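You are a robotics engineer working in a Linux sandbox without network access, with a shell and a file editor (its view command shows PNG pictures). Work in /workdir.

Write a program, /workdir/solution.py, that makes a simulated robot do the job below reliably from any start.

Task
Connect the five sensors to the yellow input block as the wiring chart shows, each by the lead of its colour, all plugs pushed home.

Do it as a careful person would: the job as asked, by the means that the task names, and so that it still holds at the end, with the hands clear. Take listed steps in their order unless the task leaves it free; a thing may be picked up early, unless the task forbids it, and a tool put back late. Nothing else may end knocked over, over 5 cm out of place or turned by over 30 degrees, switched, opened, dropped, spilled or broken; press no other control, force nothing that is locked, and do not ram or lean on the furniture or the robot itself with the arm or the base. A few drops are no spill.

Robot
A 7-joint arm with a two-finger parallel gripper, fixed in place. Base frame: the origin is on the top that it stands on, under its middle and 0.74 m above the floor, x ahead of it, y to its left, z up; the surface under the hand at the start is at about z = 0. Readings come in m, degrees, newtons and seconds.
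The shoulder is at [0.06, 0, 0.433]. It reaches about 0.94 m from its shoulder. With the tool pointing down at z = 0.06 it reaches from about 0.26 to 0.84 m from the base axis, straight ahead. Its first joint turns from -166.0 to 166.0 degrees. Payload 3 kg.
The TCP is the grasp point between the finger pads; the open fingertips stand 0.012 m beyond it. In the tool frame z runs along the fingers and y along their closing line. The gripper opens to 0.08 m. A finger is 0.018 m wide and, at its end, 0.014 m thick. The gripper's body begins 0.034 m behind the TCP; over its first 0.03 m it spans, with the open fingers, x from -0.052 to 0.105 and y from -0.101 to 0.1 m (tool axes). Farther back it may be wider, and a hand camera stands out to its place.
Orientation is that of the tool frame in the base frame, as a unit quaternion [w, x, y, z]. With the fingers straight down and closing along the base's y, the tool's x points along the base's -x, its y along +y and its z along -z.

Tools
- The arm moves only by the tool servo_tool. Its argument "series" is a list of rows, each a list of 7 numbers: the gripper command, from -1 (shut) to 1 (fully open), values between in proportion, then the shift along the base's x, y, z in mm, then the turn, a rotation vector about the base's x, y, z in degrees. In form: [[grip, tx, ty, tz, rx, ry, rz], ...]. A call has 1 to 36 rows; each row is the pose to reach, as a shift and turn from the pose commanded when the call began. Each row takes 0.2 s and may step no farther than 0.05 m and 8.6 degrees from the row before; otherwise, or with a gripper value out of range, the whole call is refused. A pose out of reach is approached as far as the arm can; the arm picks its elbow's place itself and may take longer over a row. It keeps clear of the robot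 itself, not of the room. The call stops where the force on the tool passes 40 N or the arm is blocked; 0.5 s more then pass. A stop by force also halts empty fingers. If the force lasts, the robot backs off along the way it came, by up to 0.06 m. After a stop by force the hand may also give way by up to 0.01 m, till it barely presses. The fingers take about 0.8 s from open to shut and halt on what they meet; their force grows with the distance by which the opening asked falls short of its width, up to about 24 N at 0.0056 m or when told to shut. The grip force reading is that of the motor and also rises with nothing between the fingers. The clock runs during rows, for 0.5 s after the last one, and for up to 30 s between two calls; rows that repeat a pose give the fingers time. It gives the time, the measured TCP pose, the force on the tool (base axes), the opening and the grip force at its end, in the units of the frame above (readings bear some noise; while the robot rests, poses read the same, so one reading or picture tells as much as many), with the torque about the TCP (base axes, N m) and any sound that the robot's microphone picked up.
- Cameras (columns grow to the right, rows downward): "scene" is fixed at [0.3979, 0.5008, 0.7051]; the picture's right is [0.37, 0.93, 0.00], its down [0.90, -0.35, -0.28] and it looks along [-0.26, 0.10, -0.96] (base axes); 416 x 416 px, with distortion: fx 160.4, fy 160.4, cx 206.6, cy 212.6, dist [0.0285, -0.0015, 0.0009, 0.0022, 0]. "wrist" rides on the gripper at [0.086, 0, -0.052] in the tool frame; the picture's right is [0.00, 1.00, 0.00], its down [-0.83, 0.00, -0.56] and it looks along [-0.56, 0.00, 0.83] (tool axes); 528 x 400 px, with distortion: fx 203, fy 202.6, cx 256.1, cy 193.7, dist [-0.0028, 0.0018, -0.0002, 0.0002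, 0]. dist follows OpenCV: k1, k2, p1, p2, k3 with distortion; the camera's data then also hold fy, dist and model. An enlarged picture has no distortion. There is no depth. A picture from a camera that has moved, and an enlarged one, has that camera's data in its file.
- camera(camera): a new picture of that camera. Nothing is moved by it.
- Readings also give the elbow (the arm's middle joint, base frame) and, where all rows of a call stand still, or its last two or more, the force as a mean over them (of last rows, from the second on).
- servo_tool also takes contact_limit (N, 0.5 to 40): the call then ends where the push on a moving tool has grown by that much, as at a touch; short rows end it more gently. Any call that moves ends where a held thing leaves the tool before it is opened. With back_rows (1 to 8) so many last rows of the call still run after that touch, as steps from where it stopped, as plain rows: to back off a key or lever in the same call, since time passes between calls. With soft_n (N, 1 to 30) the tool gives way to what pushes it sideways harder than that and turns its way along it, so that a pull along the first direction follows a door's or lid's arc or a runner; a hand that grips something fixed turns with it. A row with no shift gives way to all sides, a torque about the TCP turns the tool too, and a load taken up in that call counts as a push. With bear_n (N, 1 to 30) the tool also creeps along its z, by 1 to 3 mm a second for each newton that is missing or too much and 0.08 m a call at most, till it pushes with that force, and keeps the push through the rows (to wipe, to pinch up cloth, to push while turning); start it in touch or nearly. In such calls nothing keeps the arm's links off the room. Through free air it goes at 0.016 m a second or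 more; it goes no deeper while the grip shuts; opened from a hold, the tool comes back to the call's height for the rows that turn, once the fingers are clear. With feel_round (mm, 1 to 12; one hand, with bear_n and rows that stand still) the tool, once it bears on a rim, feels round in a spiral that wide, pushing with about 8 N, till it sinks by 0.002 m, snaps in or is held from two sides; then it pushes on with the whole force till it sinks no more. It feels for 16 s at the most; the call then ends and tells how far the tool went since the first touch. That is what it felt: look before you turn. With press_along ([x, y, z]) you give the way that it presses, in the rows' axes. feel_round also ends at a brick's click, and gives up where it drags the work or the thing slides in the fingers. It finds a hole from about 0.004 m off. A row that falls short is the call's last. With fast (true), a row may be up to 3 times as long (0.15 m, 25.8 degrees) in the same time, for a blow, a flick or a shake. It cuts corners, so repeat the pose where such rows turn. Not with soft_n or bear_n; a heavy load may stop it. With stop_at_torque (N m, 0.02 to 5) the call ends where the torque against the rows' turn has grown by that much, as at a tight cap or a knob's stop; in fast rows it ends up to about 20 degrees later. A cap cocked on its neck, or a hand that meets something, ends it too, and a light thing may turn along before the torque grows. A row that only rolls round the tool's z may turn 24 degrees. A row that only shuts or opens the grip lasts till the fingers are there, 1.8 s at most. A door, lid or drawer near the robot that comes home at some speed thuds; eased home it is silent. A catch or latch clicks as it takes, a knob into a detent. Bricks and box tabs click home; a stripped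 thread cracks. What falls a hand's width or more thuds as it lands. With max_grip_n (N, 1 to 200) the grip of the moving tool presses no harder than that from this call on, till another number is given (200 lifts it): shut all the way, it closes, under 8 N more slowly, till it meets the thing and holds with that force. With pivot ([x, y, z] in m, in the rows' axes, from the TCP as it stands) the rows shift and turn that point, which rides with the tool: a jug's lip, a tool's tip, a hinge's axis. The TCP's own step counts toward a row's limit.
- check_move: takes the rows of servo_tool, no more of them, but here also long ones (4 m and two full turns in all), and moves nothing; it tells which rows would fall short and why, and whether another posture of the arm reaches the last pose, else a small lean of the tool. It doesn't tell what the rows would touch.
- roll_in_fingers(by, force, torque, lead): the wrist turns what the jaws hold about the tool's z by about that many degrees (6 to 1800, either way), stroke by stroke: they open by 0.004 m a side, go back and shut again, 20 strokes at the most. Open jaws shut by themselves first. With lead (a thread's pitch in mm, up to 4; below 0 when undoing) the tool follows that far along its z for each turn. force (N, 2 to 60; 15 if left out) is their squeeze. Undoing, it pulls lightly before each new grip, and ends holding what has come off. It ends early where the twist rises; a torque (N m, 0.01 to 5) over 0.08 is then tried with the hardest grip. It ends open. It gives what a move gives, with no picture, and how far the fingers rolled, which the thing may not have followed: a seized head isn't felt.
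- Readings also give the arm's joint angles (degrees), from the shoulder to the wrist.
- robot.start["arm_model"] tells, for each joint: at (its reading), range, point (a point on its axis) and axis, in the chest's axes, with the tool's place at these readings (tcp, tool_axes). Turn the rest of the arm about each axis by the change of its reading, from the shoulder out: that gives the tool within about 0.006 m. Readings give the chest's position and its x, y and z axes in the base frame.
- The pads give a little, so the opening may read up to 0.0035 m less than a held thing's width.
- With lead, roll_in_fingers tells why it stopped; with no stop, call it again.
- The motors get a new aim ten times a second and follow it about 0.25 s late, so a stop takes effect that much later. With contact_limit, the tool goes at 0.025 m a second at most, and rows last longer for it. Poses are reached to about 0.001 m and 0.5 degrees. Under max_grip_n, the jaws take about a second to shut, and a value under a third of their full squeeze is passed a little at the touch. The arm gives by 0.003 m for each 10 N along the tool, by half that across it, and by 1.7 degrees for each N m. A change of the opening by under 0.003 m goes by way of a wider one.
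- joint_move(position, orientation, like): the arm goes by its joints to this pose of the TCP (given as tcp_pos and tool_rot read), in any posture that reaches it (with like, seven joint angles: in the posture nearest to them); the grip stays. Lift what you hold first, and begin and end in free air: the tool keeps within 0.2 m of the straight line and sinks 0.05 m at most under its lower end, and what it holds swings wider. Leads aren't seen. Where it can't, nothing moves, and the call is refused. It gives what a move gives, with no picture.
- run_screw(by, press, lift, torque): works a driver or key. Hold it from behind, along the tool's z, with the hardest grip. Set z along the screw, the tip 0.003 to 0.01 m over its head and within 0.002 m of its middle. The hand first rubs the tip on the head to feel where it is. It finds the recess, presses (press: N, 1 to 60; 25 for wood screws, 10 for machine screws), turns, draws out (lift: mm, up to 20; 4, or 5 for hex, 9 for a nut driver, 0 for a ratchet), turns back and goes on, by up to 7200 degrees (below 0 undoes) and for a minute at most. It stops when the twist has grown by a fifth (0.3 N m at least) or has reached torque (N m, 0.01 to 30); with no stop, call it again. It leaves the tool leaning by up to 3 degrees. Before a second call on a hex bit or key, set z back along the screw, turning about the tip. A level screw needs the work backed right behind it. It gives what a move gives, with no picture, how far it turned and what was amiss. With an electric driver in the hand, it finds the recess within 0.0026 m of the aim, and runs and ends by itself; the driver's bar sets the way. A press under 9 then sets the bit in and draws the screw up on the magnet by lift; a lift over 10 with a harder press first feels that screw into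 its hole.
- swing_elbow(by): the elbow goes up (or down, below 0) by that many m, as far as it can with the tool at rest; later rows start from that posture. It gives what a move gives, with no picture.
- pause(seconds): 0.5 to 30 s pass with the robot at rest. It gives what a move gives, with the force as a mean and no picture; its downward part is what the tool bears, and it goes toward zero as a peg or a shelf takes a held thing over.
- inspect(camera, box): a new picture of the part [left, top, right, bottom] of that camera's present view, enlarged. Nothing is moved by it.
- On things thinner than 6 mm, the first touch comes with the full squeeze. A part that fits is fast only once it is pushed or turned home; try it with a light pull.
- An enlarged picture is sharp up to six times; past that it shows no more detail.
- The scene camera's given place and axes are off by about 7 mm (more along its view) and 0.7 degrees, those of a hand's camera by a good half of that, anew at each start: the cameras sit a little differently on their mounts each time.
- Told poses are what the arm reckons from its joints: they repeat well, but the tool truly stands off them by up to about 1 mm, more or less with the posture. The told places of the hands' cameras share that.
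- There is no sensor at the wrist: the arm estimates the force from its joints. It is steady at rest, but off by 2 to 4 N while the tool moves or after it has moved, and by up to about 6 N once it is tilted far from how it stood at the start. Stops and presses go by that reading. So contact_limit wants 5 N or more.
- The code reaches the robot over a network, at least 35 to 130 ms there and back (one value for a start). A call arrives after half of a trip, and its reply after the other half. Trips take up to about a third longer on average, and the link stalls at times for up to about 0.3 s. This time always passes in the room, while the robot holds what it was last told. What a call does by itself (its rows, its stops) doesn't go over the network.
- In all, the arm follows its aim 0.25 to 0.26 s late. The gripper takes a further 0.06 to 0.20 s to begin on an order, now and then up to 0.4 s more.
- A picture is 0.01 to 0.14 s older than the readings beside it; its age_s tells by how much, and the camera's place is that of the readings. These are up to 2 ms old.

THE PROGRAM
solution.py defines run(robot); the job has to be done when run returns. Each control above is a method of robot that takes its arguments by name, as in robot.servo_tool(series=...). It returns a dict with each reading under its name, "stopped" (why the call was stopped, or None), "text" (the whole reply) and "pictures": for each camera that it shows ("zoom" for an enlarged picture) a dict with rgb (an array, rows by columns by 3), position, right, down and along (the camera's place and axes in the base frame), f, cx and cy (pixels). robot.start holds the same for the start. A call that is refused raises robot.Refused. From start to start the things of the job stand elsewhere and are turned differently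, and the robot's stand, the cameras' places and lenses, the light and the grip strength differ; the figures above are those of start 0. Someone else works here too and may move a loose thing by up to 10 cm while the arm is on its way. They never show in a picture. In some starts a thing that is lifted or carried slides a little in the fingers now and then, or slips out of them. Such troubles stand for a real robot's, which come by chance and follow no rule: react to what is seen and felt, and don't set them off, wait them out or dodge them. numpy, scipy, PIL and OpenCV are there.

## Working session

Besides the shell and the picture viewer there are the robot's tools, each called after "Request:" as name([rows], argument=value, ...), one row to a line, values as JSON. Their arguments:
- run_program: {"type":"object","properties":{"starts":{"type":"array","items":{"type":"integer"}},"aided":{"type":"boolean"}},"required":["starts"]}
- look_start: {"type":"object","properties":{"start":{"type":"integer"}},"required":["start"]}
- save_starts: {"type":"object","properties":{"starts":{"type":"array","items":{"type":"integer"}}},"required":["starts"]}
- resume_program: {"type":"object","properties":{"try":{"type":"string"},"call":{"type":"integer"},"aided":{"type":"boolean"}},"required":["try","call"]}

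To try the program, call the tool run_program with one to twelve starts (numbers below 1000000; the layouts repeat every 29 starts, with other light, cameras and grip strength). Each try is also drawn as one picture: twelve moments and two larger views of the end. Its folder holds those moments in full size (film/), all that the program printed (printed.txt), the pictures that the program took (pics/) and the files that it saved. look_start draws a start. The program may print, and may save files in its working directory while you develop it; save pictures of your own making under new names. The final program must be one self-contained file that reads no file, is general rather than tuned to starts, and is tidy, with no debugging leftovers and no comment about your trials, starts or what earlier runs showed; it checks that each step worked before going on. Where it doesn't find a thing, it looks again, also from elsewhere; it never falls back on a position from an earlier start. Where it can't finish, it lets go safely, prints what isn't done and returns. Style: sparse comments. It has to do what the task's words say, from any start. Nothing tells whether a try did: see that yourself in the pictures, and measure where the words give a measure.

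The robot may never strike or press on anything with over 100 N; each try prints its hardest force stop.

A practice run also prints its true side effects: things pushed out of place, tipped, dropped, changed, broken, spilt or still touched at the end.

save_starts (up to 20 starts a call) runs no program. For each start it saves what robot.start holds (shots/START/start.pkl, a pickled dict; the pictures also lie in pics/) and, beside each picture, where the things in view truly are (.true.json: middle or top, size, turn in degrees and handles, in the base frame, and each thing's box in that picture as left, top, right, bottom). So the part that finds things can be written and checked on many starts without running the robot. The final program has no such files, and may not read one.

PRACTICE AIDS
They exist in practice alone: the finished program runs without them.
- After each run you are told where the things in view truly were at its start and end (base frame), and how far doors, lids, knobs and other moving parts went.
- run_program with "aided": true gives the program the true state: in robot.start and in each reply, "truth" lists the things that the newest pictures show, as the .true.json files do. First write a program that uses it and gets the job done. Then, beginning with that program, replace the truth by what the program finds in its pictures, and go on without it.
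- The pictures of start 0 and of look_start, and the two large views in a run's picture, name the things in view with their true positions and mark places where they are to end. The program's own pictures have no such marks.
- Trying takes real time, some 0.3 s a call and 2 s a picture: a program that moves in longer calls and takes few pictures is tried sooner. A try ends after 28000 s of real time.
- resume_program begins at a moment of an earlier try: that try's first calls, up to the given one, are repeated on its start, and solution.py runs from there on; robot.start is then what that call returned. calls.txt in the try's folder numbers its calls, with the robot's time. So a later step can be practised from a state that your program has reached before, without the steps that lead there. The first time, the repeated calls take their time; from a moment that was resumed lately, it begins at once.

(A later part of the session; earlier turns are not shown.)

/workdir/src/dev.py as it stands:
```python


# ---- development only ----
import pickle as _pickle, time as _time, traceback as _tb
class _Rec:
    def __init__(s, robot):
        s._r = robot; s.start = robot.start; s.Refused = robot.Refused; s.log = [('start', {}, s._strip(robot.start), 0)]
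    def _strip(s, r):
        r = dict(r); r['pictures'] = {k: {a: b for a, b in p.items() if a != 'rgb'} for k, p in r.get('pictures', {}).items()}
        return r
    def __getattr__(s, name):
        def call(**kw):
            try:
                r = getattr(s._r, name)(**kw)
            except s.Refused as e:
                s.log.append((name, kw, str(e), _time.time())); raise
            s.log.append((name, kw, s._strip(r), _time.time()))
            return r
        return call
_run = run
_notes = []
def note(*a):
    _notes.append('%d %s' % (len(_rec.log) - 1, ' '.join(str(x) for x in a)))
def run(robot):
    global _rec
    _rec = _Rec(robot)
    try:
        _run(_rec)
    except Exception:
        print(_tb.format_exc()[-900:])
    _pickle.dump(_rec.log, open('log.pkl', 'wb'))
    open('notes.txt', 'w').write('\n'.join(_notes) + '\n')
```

```bash
cd /workdir && ls && wc -l src/*.py && cat build.sh && cat src/a_base.py
```

```text
build.sh
calls.py
draw.py
explib.py
pics
replay.py
runs
sheet.py
shots
solution.py
src
start0
tmp
top.py
tri.py
  237 src/a_base.py
  193 src/b_rig.py
  116 src/c_chart.py
  196 src/d_leads.py
   32 src/dev.py
  109 src/e_grasp.py
  338 src/f_job.py
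    9 src/z_collect.py
 1230 total
#!/bin/bash
cd /workdir
cat src/[a-h]_*.py ${1:-} src/dev.py > solution.py
"""Wire five sensors to an input block as the chart behind them shows."""
import itertools
from dataclasses import dataclass, field

import cv2
import numpy as np
from scipy import ndimage
from scipy.optimize import least_squares, linear_sum_assignment, minimize
from scipy.spatial.transform import Rotation

UP = np.array([0.0, 0.0, 1.0])
SHOULDER = np.array([0.06, 0.0])

# Sizes of the parts, in m.
BLOCK = (0.182, 0.050, 0.075)
SOCKET_Z = 0.045
SENSOR_PITCH, INPUT_PITCH = 0.045, 0.035
BODY_LENGTH, BODY_RADIUS = 0.028, 0.006
PIN_LENGTH, BOOT_LENGTH = 0.010, 0.010
CABLE_LENGTH, CABLE_RADIUS = 0.375, 0.002
RIG_SPAN = (-0.255, 0.215)
STEP = 0.005

COLOURS = ('red', 'orange', 'yellow', 'blue', 'white')
HUES = {'red': (-18, 13.5), 'orange': (13.5, 39), 'yellow': (39, 70), 'blue': (203, 245)}


class Stuck(Exception):
    """The job cannot go on."""


def heading(yaw):
    return np.array([np.cos(np.radians(yaw)), np.sin(np.radians(yaw)), 0.0])


def bearing(vector):
    return float(np.degrees(np.arctan2(vector[1], vector[0])))


def wrap(angle):
    return (angle + 180.0) % 360.0 - 180.0


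def attitude(yaw, tilt=0.0, roll=0.0):
    """Fingers down, the camera facing along yaw; tilt leans the hand back, roll to its right."""
    return Rotation.from_euler('ZXY', [yaw, roll, -tilt], degrees=True) * Rotation.from_quat([0, 1, 0, 0])


def told_rotation(reply):
    w, x, y, z = reply['tool_rot']
    return Rotation.from_quat([x, y, z, w])


class Arm:
    """Moves the tool to places given as a position and (yaw, tilt, roll)."""

    def __init__(self, robot):
        self.robot = robot
        self.grip = 1.0
        self.angles = np.zeros(3)
        self.sounds = []
        self._read(robot.start)
        self._adopt()

    def _read(self, reply):
        self.reply = reply
        self.tcp = np.array(reply['tcp_pos'], float)
        self.rotation = told_rotation(reply)
        self.opening = reply['opening']
        self.force = np.array(reply['contact_force'], float)
        if reply.get('heard'):
            self.sounds.append(str(reply['heard']))

    def _adopt(self):
        """Take the measured pose as the commanded one."""
        yaw, roll, tilt = (self.rotation * Rotation.from_quat([0, 1, 0, 0]).inv()).as_euler('ZXY', degrees=True)
        self.aim = self.tcp.copy()
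        self.angles = np.array([self.branch(yaw, self.tcp), -tilt, roll])

    @staticmethod
    def branch(yaw, position):
        """The equal yaw that lies in the wrist's range at this position."""
        middle = bearing(position[:2] - SHOULDER) + 45.0
        return middle + wrap(yaw - middle)

    def _poses(self, places, step, turn=8.0):
        here, angles, poses = self.aim, self.angles, []
        for position, wanted in places:
            position = np.array(position, float)
            target = angles if wanted is None else np.array([self.branch(wanted[0], position), *wanted[1:]], float)
            count = int(max(1, np.ceil(np.linalg.norm(position - here) / step),
                            np.ceil(np.linalg.norm(target - angles) / turn)))
            poses += [(here + (position - here) * k / count, angles + (target - angles) * k / count)
                      for k in range(1, count + 1)]
            here, angles = position, target
        return poses

    def _rows(self, poses):
        back = attitude(*self.angles).inv()
        return [[self.grip, *map(float, (p - self.aim) * 1000),
                 *map(float, (attitude(*a) * back).as_rotvec(degrees=True))] for p, a in poses]

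    def follow(self, places, step=0.045, opening=None, hold=0, pressing=False, **options):
        """Go through the places; tells whether the last was reached without a stop."""
        if opening is not None:
            self.grip = float(np.clip(opening / 0.04 - 1, -1, 1))
        poses = self._poses(places, step)
        poses += poses[-1:] * hold
        while poses:
            count = 1
            while count < min(36, len(poses)) and np.linalg.norm(poses[count][1] - self.angles) < 160:
                count += 1
            part, poses = poses[:count], poses[count:]
            self._read(self.robot.servo_tool(series=self._rows(part), **options))
            self.aim, self.angles = part[-1]
            off = np.linalg.norm(self.tcp - self.aim)
            askew = np.degrees((self.rotation * attitude(*self.angles).inv()).magnitude())
            short = 'out of reach' in self.reply['text'] or (not pressing and (off > 0.006 or askew > 4))
            if self.reply['stopped'] or short or 'bear_n' in options:
                self._adopt()
                return not (self.reply['stopped'] or short)
        return True

    def move(self, position, angles=None, **options):
        return self.follow([(position, angles)], **options)

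    def shift(self, offset, **options):
        return self.move(self.aim + offset, **options)

    def set_opening(self, opening):
        self.move(self.aim, opening=opening, pressing=True)

    def reaches(self, places):
        poses = self._poses(places, step=0.5, turn=60.0)
        return 'fall short' not in self.robot.check_move(series=self._rows(poses))['text']

    def repose(self, position, angles):
        """Go to a place by the joints, into a posture with the elbow up and the wrist unwound."""
        azimuth = bearing(np.array(position[:2]) - SHOULDER)
        like = [azimuth, 10, 0, 140, 0, 30, azimuth - self.branch(angles[0], np.array(position))]
        x, y, z, w = attitude(*angles).as_quat()
        try:
            self._read(self.robot.joint_move(position=[float(c) for c in position],
                                             orientation=[float(c) for c in (w, x, y, z)],
                                             like=[float(c) for c in like]))
        except self.robot.Refused:
            return False
        self._adopt()
        return not self.reply['stopped']


def camera_axes(picture):
    return np.array([picture[name] for name in ('right', 'down', 'along')], float)


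class View:
    """A picture without distortion, and the camera's pose corrected by the mount's error."""

    def __init__(self, picture, position, mount_error):
        self.rgb = np.ascontiguousarray(picture['rgb'])
        self.told = position, camera_axes(picture)
        self.f, self.centre = picture['f'], np.array([picture['cx'], picture['cy']])
        self.correct(mount_error)

    def correct(self, error):
        position, axes = self.told
        self.position = position + error[:3] @ axes
        self.axes = Rotation.from_rotvec(error[3:]).as_matrix() @ axes

    def project(self, points):
        local = (np.asarray(points) - self.position) @ self.axes.T
        return self.centre + self.f * local[..., :2] / np.maximum(local[..., 2:], 1e-3)

    def rays(self, pixels):
        flat = (np.asarray(pixels, float) - self.centre) / self.f
        return np.concatenate([flat, np.ones_like(flat[..., :1])], -1) @ self.axes

    def on_plane(self, pixels, normal, point):
        rays = self.rays(pixels)
        return self.position + rays * (((point - self.position) @ normal) / (rays @ normal))[..., None]

    def sample(self, points):
        """Colours at a grid of points, and which of them are in the picture."""
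        pixels = self.project(points).astype(np.float32)
        height, width = self.rgb.shape[:2]
        seen = (pixels >= 0).all(-1) & (pixels[..., 0] <= width - 1) & (pixels[..., 1] <= height - 1)
        pixels = np.clip(pixels, -2, 4000)
        colours = cv2.remap(self.rgb, pixels[..., 0], pixels[..., 1], cv2.INTER_LINEAR, borderMode=cv2.BORDER_REPLICATE)
        return colours.astype(np.float32) / 255, seen


class Eye:
    """The wrist camera."""

    def __init__(self, arm):
        self.arm = arm
        picture = arm.robot.start['pictures']['wrist']
        self.size = np.array(picture['rgb'].shape[1::-1])
        self.f, self.centre = picture['f'], np.array([picture['cx'], picture['cy']])
        self.mount = arm.rotation.inv().apply(np.array(picture['position']) - arm.tcp)
        self.axes = arm.rotation.inv().apply(camera_axes(picture))
        self.error = np.zeros(6)
        self.gain = np.ones(3, np.float32)

    def tool_place(self, camera, angles):
        """Where the TCP must be for the camera to be at this point."""
        return np.array(camera) - attitude(*angles).apply(self.mount), angles

    def look(self, points=None):
        """A picture enlarged to hold these points, or the whole view."""
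        low, high = np.zeros(2), self.size.astype(float)
        if points is not None:
            local = (self.arm.rotation.inv().apply(np.reshape(points, (-1, 3)) - self.arm.tcp) - self.mount) @ self.axes.T
            pixels = np.clip(self.centre + self.f * local[:, :2] / np.maximum(local[:, 2:], 1e-3), low, high)
            half = self.size * max((np.ptp(pixels, axis=0) / self.size).max(), 1 / 6) / 2
            middle = np.clip((pixels.min(0) + pixels.max(0)) / 2, half, self.size - half)
            low, high = middle - half, middle + half
        box = [int(round(c)) for c in (*low, *high)]
        picture = self.arm.robot.inspect(camera='wrist', box=box)['pictures']['zoom']
        return View(picture, self.arm.tcp + self.axes @ self.mount @ camera_axes(picture), self.error)


def to_hsv(rgb):
    hsv = cv2.cvtColor(np.clip(rgb, 0, None).astype(np.float32), cv2.COLOR_RGB2HSV)
    return np.where(hsv[..., 0] > 320, hsv[..., 0] - 360, hsv[..., 0]), hsv[..., 1], hsv[..., 2]


def has_hue(rgb, colour, saturation=0.42):
    hue, sat, value = to_hsv(rgb)
    return (hue >= HUES[colour][0]) & (hue < HUES[colour][1]) & (sat > saturation) & (value > 0.2)


def is_green(rgb):
    hue, sat, value = to_hsv(rgb)
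    return (hue > 105) & (hue < 190) & (sat > 0.12) & (value > 0.12)
```

```bash
cd /workdir && cat src/b_rig.py src/c_chart.py
```

```text
class Frame:
    """Coordinates at the rig: u along its face to the right, d out from the face, z up."""

    def __init__(self, origin, yaw):
        self.origin, self.yaw = np.array([origin[0], origin[1], 0.0]), yaw
        self.axes = np.array([heading(yaw - 90), -heading(yaw), UP])

    def point(self, u, d, z):
        return self.origin + np.stack(np.broadcast_arrays(u, d, z), -1) @ self.axes

    def local(self, points):
        return (np.asarray(points) - self.origin) @ self.axes.T

    def box(self, u, d, z):
        return np.array([self.point(*corner) for corner in itertools.product(u, d, z)])


def block_outline(view, frame):
    length, depth, height = BLOCK
    corners = view.project(frame.box((-length / 2, length / 2), (-depth / 2, depth / 2), (0.005, height)))
    return cv2.convexHull(corners.astype(np.float32))


def find_block(view):
    """The frame of the yellow block's face if the block is wholly in the picture, else None."""
    rgb = view.rgb.astype(np.float32) / 255
    mask = cv2.morphologyEx(has_hue(rgb, 'yellow').astype(np.uint8), cv2.MORPH_CLOSE, np.ones((3, 3)))
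    mask = cv2.morphologyEx(ndimage.binary_fill_holes(mask).astype(np.uint8), cv2.MORPH_OPEN, np.ones((5, 5)))
    best, best_overlap = None, 0.8
    for contour in cv2.findContours(mask, cv2.RETR_EXTERNAL, cv2.CHAIN_APPROX_NONE)[0]:
        if cv2.contourArea(contour) < 400 or (view.rays(contour[:, 0])[:, 2] > -0.2).any():
            continue
        hull = cv2.convexHull(contour.astype(np.float32))
        area = cv2.contourArea(hull)

        def misfit(x):
            outline = block_outline(view, Frame(x[:2] / 1000, x[2]))
            common = cv2.intersectConvexConvex(outline, hull)[0]
            return 1 - common / (area + cv2.contourArea(outline) - common)

        spread = view.on_plane(contour[:, 0], UP, UP * 0.05)[:, :2]
        long_side = np.linalg.svd(spread - spread.mean(0), full_matrices=False)[2][0]
        first = np.array([*spread.mean(0) * 1000, bearing(long_side) + 90])
        fit = minimize(misfit, first, method='Nelder-Mead',
                       options={'initial_simplex': np.vstack([first, first + 8 * np.eye(3)]), 'xatol': 0.1})
        if 1 - fit.fun > best_overlap:
            best, best_overlap = fit.x, 1 - fit.fun
    if best is None:
        return None
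    # The sockets face the open bench; the chart stands behind.
    sides = [Frame(best[:2] / 1000 - heading(yaw)[:2] * BLOCK[1] / 2, yaw) for yaw in (best[2], best[2] + 180)]
    u, d = np.meshgrid(np.arange(-0.3, 0.05, 0.005), np.arange(0.03, 0.2, 0.005))
    green = []
    for side in sides:
        colours, seen = view.sample(side.point(u, d, 0))
        green.append((is_green(colours) & seen).mean())
    return sides[int(np.argmax(green))] if max(green) > max(0.4, 1.5 * min(green)) else None


def ring_response(view, frame, u, z, cell):
    """How much each point of a grid on the face looks like the middle of a socket."""
    colours, seen = view.sample(frame.point(u, 0, z))
    radius = np.hypot(*np.mgrid[-0.005:0.00501:cell, -0.005:0.00501:cell])
    ring = np.exp(-0.5 * ((radius - 0.0032) / 0.0004) ** 2)
    disk = (radius < 0.0029).astype(float)
    response = 0
    for image, pattern in ((colours.min(-1), ring), (colours.max(-1), -disk)):
        pattern = ((pattern - pattern.mean()) / np.linalg.norm(pattern - pattern.mean())).astype(np.float32)
        image = np.log(image + 0.05)
        mean = cv2.blur(image, pattern.shape)
        spread = np.sqrt(np.maximum(cv2.blur(image * image, pattern.shape) - mean * mean, 0) + 0.05 ** 2)
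        response = response + cv2.filter2D(image, -1, pattern) / (spread * len(pattern))
    return np.where(seen, response, 0)


def peak_offset(values):
    curve = values[0] - 2 * values[1] + values[2]
    return float(np.clip((values[0] - values[2]) / (2 * curve), -0.5, 0.5)) if curve < 0 else 0.0


def find_sockets(view, frame, middle, pitch, slack):
    """Pixels of the five sockets in a row that is expected about this u, or None."""
    cell = 0.00025
    us = np.arange(middle - 2 * pitch - slack - 0.012, middle + 2 * pitch + slack + 0.012, cell)
    zs = np.arange(SOCKET_Z - 0.022, SOCKET_Z + 0.022, cell)
    response = ring_response(view, frame, *np.meshgrid(us, zs), cell)
    near = ndimage.maximum_filter(response, 9)
    steps = np.arange(-2, 3)
    rows, columns = np.meshgrid(np.arange(36, len(zs) - 36, 2),
                                np.flatnonzero(np.abs(us - middle) <= slack)[::2], indexing='ij')
    best = (0, None, None)
    for scale, slope in itertools.product(np.arange(0.94, 1.061, 0.012), np.arange(-0.06, 0.061, 0.012)):
        r = rows[..., None] + np.round(steps * pitch * slope / cell).astype(int)
        c = columns[..., None] + np.round(steps * pitch * scale / cell).astype(int)
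        score = near[r, c].mean(-1) + near[r, c].min(-1)
        at = np.unravel_index(score.argmax(), score.shape)
        if score[at] > best[0]:
            best = (score[at], r[at], c[at])
    if best[0] < 0.8:
        return None
    found = []
    for r, c in zip(*best[1:]):
        dr, dc = np.unravel_index(response[r - 5:r + 6, c - 5:c + 6].argmax(), (11, 11))
        r, c = r + dr - 5, c + dc - 5
        found.append(frame.point(us[c] + cell * peak_offset(response[r, c - 1:c + 2]), 0,
                                 zs[r] + cell * peak_offset(response[r - 1:r + 2, c])))
    return view.project(np.array(found))


def socket_row(x):
    """Five sockets from (x, y, z, yaw, pitch) of their row."""
    return x[:3] + np.arange(-2, 3)[:, None] * x[4] * heading(x[3] - 90)


def adjust(rows, sightings):
    """Fit both socket rows and the camera mount's error to all sightings."""
    prior = np.concatenate([np.ravel(rows), np.zeros(6)])
    trust = np.array([0.05, 0.05, 0.0004, 5, 0.00005] * 2 + [0.003] * 3 + [0.007] * 3)
    prior[[2, 7, 4, 9]] = SOCKET_Z, SOCKET_Z, SENSOR_PITCH, INPUT_PITCH

    def residuals(step):
        x = prior + step * trust
        misses = [step]
        for view, row, pixels in sightings:
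            view.correct(x[10:])
            sockets = socket_row(x[5 * row:5 * row + 5])
            reach = np.linalg.norm(sockets - view.position, axis=1, keepdims=True)
            misses.append(((view.project(sockets) - pixels) * reach / view.f).ravel() / 0.0003)
        return np.concatenate(misses)

    fit = least_squares(residuals, np.zeros(16), loss='soft_l1', f_scale=2.0)
    x = prior + fit.x * trust
    return x[:10].reshape(2, 5), x[10:], float(np.sqrt(np.mean(residuals(fit.x)[16:] ** 2)) * 0.0003)


@dataclass
class Rig:
    frame: Frame
    sockets: np.ndarray  # the five sensors' from the left, then the five inputs'
    fronts: list  # a square-on view of each row


def search_block(arm, eye):
    """Look round on the spot, then from nearer the base: the room is not known yet."""
    first = arm.angles[0]
    spot = np.array([*arm.aim[:2], max(arm.aim[2], 0.39)])
    arm.move(spot, opening=0.08, hold=1)
    nearer = np.array([*(spot[:2] * min(1, 0.36 / np.linalg.norm(spot[:2]))), 0.47])
    for position, turn in itertools.product((spot, nearer), (0, 45, 90, 135, -45, -90)):
        if turn or position is nearer:
            arm.move(position, (first + turn, 0, 0), hold=1)
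        frame = find_block(eye.look())
        if frame is not None:
            return frame
    raise Stuck('the input block was not found')


def survey(arm, eye):
    """Find the sockets and, by seeing them from several sides, the camera mount's error."""
    frame = search_block(arm, eye)
    rows = np.array([[*frame.point(u, 0, SOCKET_Z), frame.yaw, pitch]
                     for u, pitch in ((-0.24, SENSOR_PITCH), (0.0, INPUT_PITCH))])
    arm.follow([(frame.point(-0.05, 0.16, 0.38), (frame.yaw, 10, 0))])
    sightings, fronts = [], [None, None]
    # row, the camera's offset along it, distance and height, the hand's turn and tilt
    stations = [(1, -0.02, 0.24, 0.15, 0, 28), (0, 0.05, 0.26, 0.15, 0, 28), (0, 0.16, 0.20, 0.17, 40, 10),
                (0, 0.03, 0.14, 0.20, -15, 0), (1, -0.14, 0.17, 0.18, -45, 8), (1, 0.0, 0.13, 0.19, 0, 0),
                (1, 0.10, 0.19, 0.17, 35, 10)]
    spares = [(row, 0.0, d, z, 0, 20) for d, z in ((0.22, 0.16), (0.28, 0.19)) for row in (1, 0)]
    for number, (row, along, d, z, turn, tilt) in enumerate(stations + spares):
        counts = [sum(s[1] == k for s in sightings) for k in (0, 1)]
        if number >= len(stations) and counts[row] >= 3:
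            continue
        own = Frame(rows[row, :2], rows[row, 3])
        slack = 0.010 if counts[row] else 0.035
        arm.move(*eye.tool_place(own.point(along, d, z), (own.yaw + turn, tilt, 0)), hold=1)
        half = 2 * rows[row, 4] + slack + 0.01
        view = eye.look(own.box((-half, half), (0,), (0.02, 0.08)))
        pixels = find_sockets(view, own, 0.0, rows[row, 4], slack)
        if pixels is None:
            continue
        sightings.append((view, row, pixels))
        if fronts[row] is None:
            fronts[row] = view
        rows, eye.error, spread = adjust(rows, sightings)
        if fronts[0] is None:
            rows[0, :4] = *Frame(rows[1, :2], rows[1, 3]).point(-0.24, 0, SOCKET_Z), rows[1, 3]
    if min(sum(s[1] == k for s in sightings) for k in (0, 1)) < 2 or spread > 0.0015:
        raise Stuck('the sockets were not found')
    sockets = np.vstack([socket_row(row) for row in rows])
    return Rig(Frame(sockets[[4, 5]].mean(0), bearing(sockets[-1] - sockets[0]) + 90), sockets, fronts)


def lettering(ink, cell, heights, last_only=False):
    """The part of an ink image that its letters fill, at a fixed size; None if there are none."""
    ink = cv2.GaussianBlur(ink.astype(np.float32), (0, 0), 0.8)
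    ground, full = np.percentile(ink, (30, 98))
    ink = (ink - ground) / max(full - ground, 0.03)
    stats = cv2.connectedComponentsWithStats((ink > 0.5).astype(np.uint8))[2][1:]
    letters = [(x, y, x + w, y + h) for x, y, w, h, _ in stats
               if heights[0] < h * cell < heights[1] and min(x, y) > 0 and x + w < ink.shape[1] and y + h < ink.shape[0]]
    if not letters:
        return None
    letters = np.array(sorted(letters)[-1:] if last_only else letters)
    (left, top), (right, bottom) = letters[:, :2].min(0), letters[:, 2:].max(0)
    shape = cv2.resize(np.clip(ink[top:bottom, left:right], 0, 1), (20 if last_only else 80, 20), interpolation=cv2.INTER_AREA)
    shape = cv2.GaussianBlur(shape, (0, 0), 1.2)
    shape -= shape.mean()
    return shape / (np.linalg.norm(shape) + 1e-9)


def read_labels(rig):
    """The names on the sensors and the numbers on the block, socket by socket."""
    cell, labels = 0.00025, []
    for number, socket in enumerate(rig.sockets):
        is_input = number >= 5
        half, low = (0.014, 0.005) if is_input else (0.0185, 0.009)
        along, up = np.meshgrid(np.arange(-half, half, cell), np.arange(0.0305, low, -cell))
        grey = rig.fronts[is_input].sample(socket + along[..., None] * rig.frame.axes[0] + up[..., None] * UP)[0][..., :2].mean(-1)
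        labels.append(lettering(-grey, cell, (0.009, 0.022), True) if is_input else lettering(grey, cell, (0.003, 0.011)))
    return labels[:5], labels[5:]


def pair_up(printed, labels):
    """For each printed word, the label that reads the same; None if that is in doubt."""
    if any(shape is None for shape in printed + labels):
        return None
    likeness = np.array([[(a * b).sum() for b in labels] for a in printed])
    order = linear_sum_assignment(-likeness)[1]
    own = likeness[range(5), order]
    swapped = likeness[:, order] + likeness[:, order].T - own[:, None] - own[None, :]
    return order if own.min() > 0.4 and swapped[~np.eye(5, dtype=bool)].max() < -0.15 else None


def chart_rows(rgb, cell):
    """For each colour, the middle of its bar in the flattened chart; and half a bar as a vector."""
    bars, halves = {}, []
    for colour in HUES:
        contours = cv2.findContours(has_hue(rgb, colour).astype(np.uint8), cv2.RETR_EXTERNAL, cv2.CHAIN_APPROX_NONE)[0]
        for middle, size, angle in map(cv2.minAreaRect, contours):
            if 0.12 < max(size) * cell < 0.26 and 0.003 < min(size) * cell < 0.014:
                direction = heading(angle if size[0] > size[1] else angle + 90)[:2]
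                bars[colour] = np.array(middle)
                halves.append(direction * np.sign(direction[0]) * max(size) / 2)
    if len(bars) != 4 or len(halves) != 4:
        return None
    half = np.median(halves, axis=0)
    known = np.array(sorted(bars.values(), key=lambda middle: middle[1]))
    gaps = np.diff(known, axis=0)
    wide = gaps[:, 1].argmax()
    if gaps[wide, 1] > 1.5 * gaps[:, 1].min():
        bars['white'] = known[wide] + gaps[wide] / 2
        return bars, half

    def outlined(middle):
        along, across = np.meshgrid(np.linspace(-0.95, 0.95, 80), np.arange(-0.008, 0.008, cell) / cell)
        strip = ndimage.map_coordinates(rgb.mean(-1), [middle[1] + along * half[1] + across, middle[0] + along * half[0]])
        return np.diff(np.median(strip, axis=1)).std()

    bars['white'] = max((known[0] - gaps[0], known[-1] + gaps[-1]), key=outlined)
    return bars, half


def read_chart(view, rig, labels):
    """For each colour, its (sensor, input) sockets, and the paper's colour; None if it cannot be read."""
    cell = 0.0005
    u, z = np.meshgrid(np.arange(-0.36, 0.36, cell), np.arange(0.31, 0.03, -cell))
    rgb, seen = view.sample(rig.frame.point(u, -0.09 - 0.2 * z, z))
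    rgb[~seen] = 0
    rows = chart_rows(rgb, cell)
    if rows is None:
        return None
    bars, half = rows
    right, scale = half / np.linalg.norm(half), np.linalg.norm(half)
    up = np.array([right[1], -right[0]])

    def strip(middle, start, end):
        along, across = np.meshgrid(np.arange(start * scale, end * scale), np.arange(0.29 * scale, -0.10 * scale, -1))
        at = (middle + along[..., None] * right + across[..., None] * up).astype(np.float32)
        return cv2.remap(rgb, at[..., 0], at[..., 1], cv2.INTER_LINEAR)

    names = [strip(bars[colour], -2.6, -1.05) for colour in COLOURS]
    numbers = [strip(bars[colour], 1.05, 1.9) for colour in COLOURS]
    sensors = pair_up([lettering(-s.mean(-1), cell, (0.008, 0.026)) for s in names], labels[0])
    inputs = pair_up([lettering(-s.mean(-1), cell, (0.008, 0.026), True) for s in numbers], labels[1])
    if sensors is None or inputs is None:
        return None
    paper = np.median(np.concatenate(numbers).reshape(-1, 3), axis=0)
    return {colour: (int(a), int(b) + 5) for colour, a, b in zip(COLOURS, sensors, inputs)}, paper


def learn_wiring(arm, eye, rig):
    frame = rig.frame
    for attempt, (u, d, z) in enumerate([(0, 0.20, 0.34), (0.08, 0.17, 0.35), (-0.06, 0.24, 0.36), (0, 0.15, 0.33)]):
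        if attempt:
            for row, sockets in enumerate((rig.sockets[:5], rig.sockets[5:])):
                middle = frame.local(sockets[2])[0]
                arm.move(*eye.tool_place(frame.point(middle + 0.03, 0.25 - 0.015 * attempt, 0.14), (frame.yaw, 28, 0)), hold=1)
                rig.fronts[row] = eye.look(frame.box((middle - 0.115, middle + 0.115), (0,), (0.03, 0.08)))
        arm.move(*eye.tool_place(frame.point(u, d, z), (frame.yaw, 35, 0)), hold=1)
        width = 0.34 if attempt else 0.25
        reading = read_chart(eye.look(frame.box((-width, width), (-0.12,), (0.05, 0.28))), rig, read_labels(rig))
        if reading is not None:
            wiring, paper = reading
            eye.gain = (paper.mean() / paper).astype(np.float32)
            return wiring
    raise Stuck('the chart could not be read')
```

```bash
cd /workdir && cat src/d_leads.py src/e_grasp.py
```

```text
UNSEEN, OTHER, BENCH, FIRST_COLOUR = range(4)


def classify(rgb, seen):
    """Label each pixel of a white-balanced picture, judging light and dark by the bench nearby."""
    green = (is_green(rgb) & seen).astype(np.float32)
    if green.sum() < 200:
        return np.where(seen, OTHER, UNSEEN), rgb
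    usual = np.median(rgb[green > 0], axis=0)
    green *= np.abs(np.log(rgb[..., 1] / usual[1] + 1e-3)) < 0.6
    size = rgb.shape[1::-1]
    small = cv2.resize(np.dstack([rgb * green[..., None], green]), (size[0] // 4, size[1] // 4), interpolation=cv2.INTER_AREA)
    small = cv2.resize(cv2.GaussianBlur(small, (0, 0), 5), size)
    bench = (small[..., :3] + 0.02 * usual) / (small[..., 3:] + 0.02)
    ratio = rgb / bench
    level = ratio.mean(-1)
    labels = np.full(seen.shape, OTHER)
    labels[(np.ptp(ratio, axis=-1) < 0.02 + 0.14 * level) & (level > 0.36) & (level < 1.22)] = BENCH
    for colour in HUES:
        labels[has_hue(rgb, colour, 0.38) & (ratio.max(-1) > 1.0)] = FIRST_COLOUR + COLOURS.index(colour)
    labels[(to_hsv(rgb)[1] < 0.14) & (ratio[..., 0] > 1.45) & (level > 1.27)] = FIRST_COLOUR + COLOURS.index('white')
    return np.where(seen, labels, UNSEEN), ratio


@dataclass
class Plug:
    colour: str
    at: np.ndarray  # (u, d) of the body's middle
    angle: float  # where the pin points: 0 is at the rig, 90 to the left
    score: float = 0.0
    path: np.ndarray = None  # the cable, from the boot on

    @property
    def ahead(self):
        return pointing(self.angle)

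    @property
    def tail(self):
        return self.at - self.ahead * (BODY_LENGTH / 2 + BOOT_LENGTH)


def pointing(angle):
    return -np.stack([np.sin(np.radians(angle)), np.cos(np.radians(angle))], -1)


def angle_of(direction):
    return np.degrees(np.arctan2(-direction[..., 0], -direction[..., 1]))


def patch(along, across, step=0.001):
    """Points that fill a rectangle, as (along, across)."""
    axes = [np.linspace(*span, max(2, int(round((span[1] - span[0]) / step)) + 1)) for span in (along, across)]
    return np.stack(np.meshgrid(*axes), -1).reshape(-1, 2)


def both_sides(points):
    return np.vstack([points, points * [1, -1]])


def placed(points, at, angle):
    """A pattern of (along, across) points laid down at each given place and angle."""
    ahead, left = pointing(angle)[..., None, :], pointing(np.asarray(angle) + 90)[..., None, :]
    return np.asarray(at)[..., None, :] + points[:, :1] * ahead + points[:, 1:] * left


class Plan:
    """The bench seen from one camera position, flattened into (u, d) at the height of a lying plug."""

    def __init__(self, views, frame, gain, us, ds, cell=0.001):
        self.frame, self.cell, self.corner = frame, cell, np.array([us[0], ds[0]])
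        self.camera = frame.local(views[0].position)
        u, d = np.meshgrid(np.arange(*us, cell), np.arange(*ds, cell))
        self.labels = np.full(u.shape, UNSEEN)
        self.ratio = np.zeros(u.shape + (3,), np.float32)
        depth = np.zeros(u.shape)
        for view in views:
            rgb, seen = view.sample(frame.point(u, d, BODY_RADIUS))
            labels, ratio = classify(cv2.GaussianBlur(rgb * gain, (0, 0), 0.5), seen)
            inside = ndimage.distance_transform_cdt(np.pad(seen, 1))[1:-1, 1:-1]
            better = inside > depth
            self.labels[better], self.ratio[better], depth[better] = labels[better], ratio[better], inside[better]
        self.raw = self.labels.copy()
        self.labels[self.shadow(RIG_SPAN, (-0.06, 0.009), (0, 0.006)) | self.shadow(RIG_SPAN, (-0.2, 0.002), (0, 0.078))] = OTHER
        share = (self.labels == BENCH).sum(1) / np.maximum((self.labels != UNSEEN).sum(1), 1)
        self.edge = d[np.flatnonzero(np.append(True, share[1:] > 0.15))[-1], 0]
        leads = ndimage.binary_dilation(self.labels >= FIRST_COLOUR)
        things = ndimage.binary_opening((self.labels != BENCH) & (d < self.edge - 0.003), np.ones((2, 2)))
        self.room = (ndimage.distance_transform_edt(~(leads | things | (self.labels == UNSEEN))) * cell).astype(np.float32)

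    def apparent(self, points):
        """Where (u, d, z) points show in the plan."""
        points = np.asarray(points, float)
        return self.camera[:2] + (points[..., :2] - self.camera[:2]) * ((self.camera[2] - BODY_RADIUS) / (self.camera[2] - points[..., 2:]))

    def actual(self, at, z):
        """Where something at height z is that shows here."""
        return self.camera[:2] + (at - self.camera[:2]) * (self.camera[2] - z) / (self.camera[2] - BODY_RADIUS)

    def shadow(self, us, ds, zs):
        """The part of the plan that a box covers."""
        zs = np.minimum(zs, self.camera[2] - 0.01)
        corners = (self.apparent(list(itertools.product(us, ds, zs))) - self.corner) / self.cell
        mask = np.zeros(self.labels.shape, np.uint8)
        return cv2.fillConvexPoly(mask, cv2.convexHull(np.round(corners).astype(np.int32)), 1) > 0

    def at(self, image, points, outside=0.0):
        index = np.moveaxis((np.asarray(points) - self.corner) / self.cell, -1, 0)[::-1]
        return ndimage.map_coordinates(image, index, output=np.float32, order=1, cval=outside)

    def mask(self, colour):
        return self.labels == FIRST_COLOUR + COLOURS.index(colour)

    def others(self, colour):
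        """The other leads, without the false tints at this one's rim."""
        others = (self.labels >= FIRST_COLOUR) & ~self.mask(colour)
        return ndimage.binary_opening(others, np.ones((int(round(0.002 / self.cell)),) * 2))

    def seated(self, u, colour):
        """Whether a plug of this colour stands in the socket at u."""
        own = self.smooth(self.raw == FIRST_COLOUR + COLOURS.index(colour))
        dark = self.smooth((self.ratio.max(-1) < 0.68) & (self.raw != BENCH))

        def share(image, ds):
            return self.at(image, self.apparent([(u, d, SOCKET_Z + 0.002) for d in ds])).mean()

        return any(share(own, np.arange(0.008, 0.025, 0.002) + gap) > 0.6
                   and share(dark, np.arange(0.031, 0.0355, 0.001) + gap) > 0.5 for gap in (-0.002, 0, 0.002, 0.004))

    def smooth(self, mask, sigma=0.0007):
        return cv2.GaussianBlur(mask.astype(np.float32), (0, 0), sigma / self.cell)

    def plugs(self, colour, count, hidden=None):
        """The best matches for a lying plug: a coloured body with a dark boot at one end."""
        own = self.mask(colour) if hidden is None else self.mask(colour) & ~hidden
        others = ndimage.binary_dilation(self.others(colour), iterations=int(0.0015 / self.cell)) & ~own
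        body, dark = self.smooth(own + 0.55 * others), self.smooth((self.ratio.max(-1) < 0.68) + 0.4 * others)
        solid = self.smooth(own)
        terms = [(body, patch((-0.013, 0.013), (-0.005, 0.005), 0.002), 0.7),
                 (solid, patch((-0.013, 0.013), (-0.005, 0.005), 0.002), 0.3),
                 (dark, patch((-0.021, -0.016), (-0.001, 0.001), 0.002), 0.5),
                 (solid, both_sides(patch((-0.012, 0.012), (0.0075, 0.0085), 0.003)), -0.35),
                 (solid, patch((0.0165, 0.018), (-0.005, 0.005), 0.002), -0.25),
                 (solid, patch((-0.019, -0.016), (-0.004, 0.004), 0.002), -0.25),
                 (body, patch((-0.031, -0.026), (-0.0005, 0.0005), 0.002), 0.2)]

        def score(at, angle):
            return sum(weight * self.at(image, placed(points, at, angle)).mean(-1) for image, points, weight in terms)

        thick = ndimage.distance_transform_edt(ndimage.binary_closing(own, iterations=2)) * self.cell > 0.0038
        stride = int(round(0.002 / self.cell))
        seeds = np.argwhere(thick[::stride, ::stride])[:1500, ::-1] * stride * self.cell + self.corner
        found = []
        if len(seeds):
            angles = np.arange(-180.0, 180.0, 12.0)
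            scores = np.stack([score(seeds, np.full(len(seeds), angle)) for angle in angles], 1)
            while len(found) < count and scores.max() > 0.95:
                seed, turn = np.unravel_index(scores.argmax(), scores.shape)
                first = np.array([*seeds[seed] * 1000, angles[turn] / 4])
                fit = minimize(lambda x: -score(x[:2] / 1000, x[2] * 4), first, method='Nelder-Mead',
                               options={'initial_simplex': np.vstack([first, first + 1.5 * np.eye(3)]), 'xatol': 0.05})
                plug = Plug(colour, fit.x[:2] / 1000, wrap(fit.x[2] * 4), -fit.fun)
                offsets = seeds - plug.at
                scores[(np.abs(offsets @ plug.ahead) < 0.022) & (np.abs(offsets @ pointing(plug.angle + 90)) < 0.008)] = 0
                scores[seed] = 0
                if plug.score > 1.15:
                    found.append(plug)
        return found

    def trace(self, colour, start, angle, goal=None):
        """Follow a cable from a point and direction, under whatever crosses it, in steps of STEP."""
        own = self.mask(colour)
        cover = ndimage.binary_dilation(self.others(colour), iterations=2) | (self.labels == UNSEEN)
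        reward = 2.4 * np.minimum(self.smooth(own, 0.0013), 0.85) - 1.0
        reward = np.where(cover & ~own, np.maximum(reward, -0.1), reward)
        turns = np.array([-24, -14, -7, -2.5, 0, 2.5, 7, 14, 24.0])
        paths, angles, totals = np.array([[start]]), np.array([angle], float), np.zeros(1)
        best, best_total = paths[0], 0.0
        for step in range(int(1.2 * CABLE_LENGTH / STEP)):
            new_angles = (angles[:, None] + turns).ravel()
            parents = np.repeat(np.arange(len(angles)), len(turns))
            ends = paths[parents, -1] + STEP * pointing(new_angles)
            gained = (self.at(reward, ends, -0.3) + self.at(reward, (ends + paths[parents, -1]) / 2, -0.3)) / 2
            new_totals = totals[parents] + gained - np.tile((turns / 26) ** 2, len(angles))
            order = np.argsort(-new_totals)
            cells = np.round(np.column_stack([ends / 0.002, new_angles / 12])[order]).astype(int)
            keep = order[np.sort(np.unique(cells, axis=0, return_index=True)[1])[:120]]
            paths = np.concatenate([paths[parents[keep]], ends[keep, None]], 1)
            angles, totals = new_angles[keep], new_totals[keep]
            final = totals.copy()
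            if goal is not None and step * STEP > 0.75 * CABLE_LENGTH:
                final += 15 * (np.linalg.norm(paths[:, -1] - goal, axis=1) < 0.005)
            if final.max() > best_total:
                best, best_total = paths[final.argmax()], final.max()
        return best


FINGER_WIDTH, FINGER_THICKNESS, FINGER_TIP = 0.018, 0.014, 0.012
HAND = np.vstack([np.insert(patch((-0.052, 0.052), (-0.101, 0.101), 0.013), 2, -0.034, axis=1),
                  np.insert(patch((0.06, 0.107), (-0.025, 0.025), 0.013), 2, -0.034, axis=1)])


@dataclass
class Grasp:
    at: np.ndarray  # (u, d) between the pads
    angle: float
    opening: float
    merit: float
    tilt: float = 0.0
    shift: float = 0.0  # on a plug: how far ahead of the body's middle
    index: int = 0  # on a cable: which point of its path

    def tcp(self):
        """(u, d, z) of the TCP with the fingertips just above the bench."""
        tilt = np.radians(self.tilt)
        z = 0.001 + FINGER_TIP * np.cos(tilt) + FINGER_WIDTH / 2 * np.sin(tilt)
        return np.array([*(self.at - pointing(self.angle) * (z - BODY_RADIUS) * np.tan(tilt)), z])


def hand_is_clear(tcp, angle, tilt, plugged):
    """Whether the hand's body stays off the rig, the plugs in it (at these u) and what stands behind."""
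    ahead, left, up = attitude(0, tilt).apply(HAND).T
    u, d = placed(np.column_stack([ahead, left]), tcp[:2], angle).T
    z = tcp[2] + up
    hits = (d < -0.17) | ((d < -0.07) & (np.abs(u) < 0.25))
    hits |= (u > RIG_SPAN[0] - 0.002) & (u < RIG_SPAN[1] + 0.002) & (d < 0.005) & (z < BLOCK[2] + 0.006)
    for socket in plugged:
        hits |= (np.abs(u - socket) < 0.016) & (d < 0.044) & (z < SOCKET_Z + BODY_RADIUS + 0.004)
    return not hits.any()


def finger_room(plan, at, angle, opening):
    """The least distance from either finger's footprint to anything on the bench."""
    footprints = both_sides(patch((-FINGER_WIDTH / 2, FINGER_WIDTH / 2), (opening / 2, opening / 2 + FINGER_THICKNESS), 0.0015))
    return plan.at(plan.room, placed(footprints, at, angle)).min(-1)


def is_covered(plan, plug):
    """Whether a cable lies across the plug, where it would be caught between the fingers."""
    outline = placed(patch((-0.028, 0.022), (-0.0075, 0.0075)), plug.at, plug.angle)
    beside = placed(both_sides(patch((-0.022, 0.016), (0.0095, 0.0105))), plug.at, plug.angle)
    own = plan.at(plan.smooth(plan.mask(plug.colour)), beside).reshape(2, -1) > 0.5
    return (plan.at(plan.others(plug.colour), outline) > 0.5).sum() > 6 or own.sum(1).min() > 2


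def plug_grasps(plan, plug, plugged):
    """Ways to take a plug by its body, best first."""
    if is_covered(plan, plug):
        return []
    grasps = []
    for shift, turn in itertools.product((0, -0.004, 0.002, -0.008), (0, 12, -12, 24, -24)):
        angle, middle = plug.angle + turn, plug.at + plug.ahead * shift
        options = []
        for opening in (0.028, 0.024, 0.021, 0.018):
            ats = middle + np.array([0, 0.001, -0.001, 0.002, -0.002])[:, None] * pointing(angle + 90)
            rooms = np.minimum(finger_room(plan, ats, np.full(5, angle), opening), 0.004) - np.arange(5) * 5e-5
            options.append((rooms.max() - opening / 200, opening, ats[rooms.argmax()], rooms.max()))
        _, opening, at, room = max(options, key=lambda option: option[:2])
        if room < 0.0009:
            continue
        for tilt in (0, 15):
            merit = room * 1000 - abs(shift) * 200 - abs(turn) / 12 - tilt / 15
            grasp = Grasp(at, angle, opening, merit, tilt, shift)
            if hand_is_clear(grasp.tcp(), angle, tilt, plugged):
                grasps.append(grasp)
                break
    return sorted(grasps, key=lambda grasp: -grasp.merit)


def cable_grasps(plan, colour, path, plugged):
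    """Ways to take a cable alone, at any point of its path and from either side."""
    others, own = plan.others(colour), plan.mask(colour)
    grasps = []
    for index in range(2, len(path) - 2):
        at, angle = path[index - 1:index + 2].mean(0), angle_of(path[index - 2] - path[index + 2])
        if at[1] > plan.edge + 0.008:
            continue
        room, opening = max((min(finger_room(plan, at, angle, w), 0.003) - w / 100, w) for w in (0.016, 0.013, 0.0105))
        between = placed(patch((-0.012, 0.012), (-opening / 2, opening / 2)), at, angle)
        area = plan.at(own, between).sum()
        if room < 0.0008 or plan.at(others, between).sum() > 3 or not 55 < area < 160:
            continue
        for side in (angle, angle + 180):
            grasp = Grasp(at, wrap(side), opening, room * 1000 - abs(wrap(side)) / 180, index=index)
            if hand_is_clear(grasp.tcp(), side, 0, plugged):
                grasps.append(grasp)
    return grasps


def trailed(path, lead_to):
    """Where a chain of points ends up when its last one is drawn straight to each of these places."""
    gaps = np.linalg.norm(np.diff(path, axis=0), axis=1)
    chain = np.repeat(path[None], len(lead_to), 0)
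    for share in np.linspace(0.1, 1, 10):
        chain[:, -1] = path[-1] + (lead_to - path[-1]) * share
        for k in range(len(path) - 2, -1, -1):
            link = chain[:, k] - chain[:, k + 1]
            chain[:, k] = chain[:, k + 1] + link * gaps[k] / (np.linalg.norm(link, axis=1, keepdims=True) + 1e-9)
    return chain


def total_turn(path):
    """How far a path turns to the left in all, in degrees."""
    return wrap(np.diff(angle_of(np.diff(path, axis=0)))).sum() if len(path) > 2 else 0.0
```

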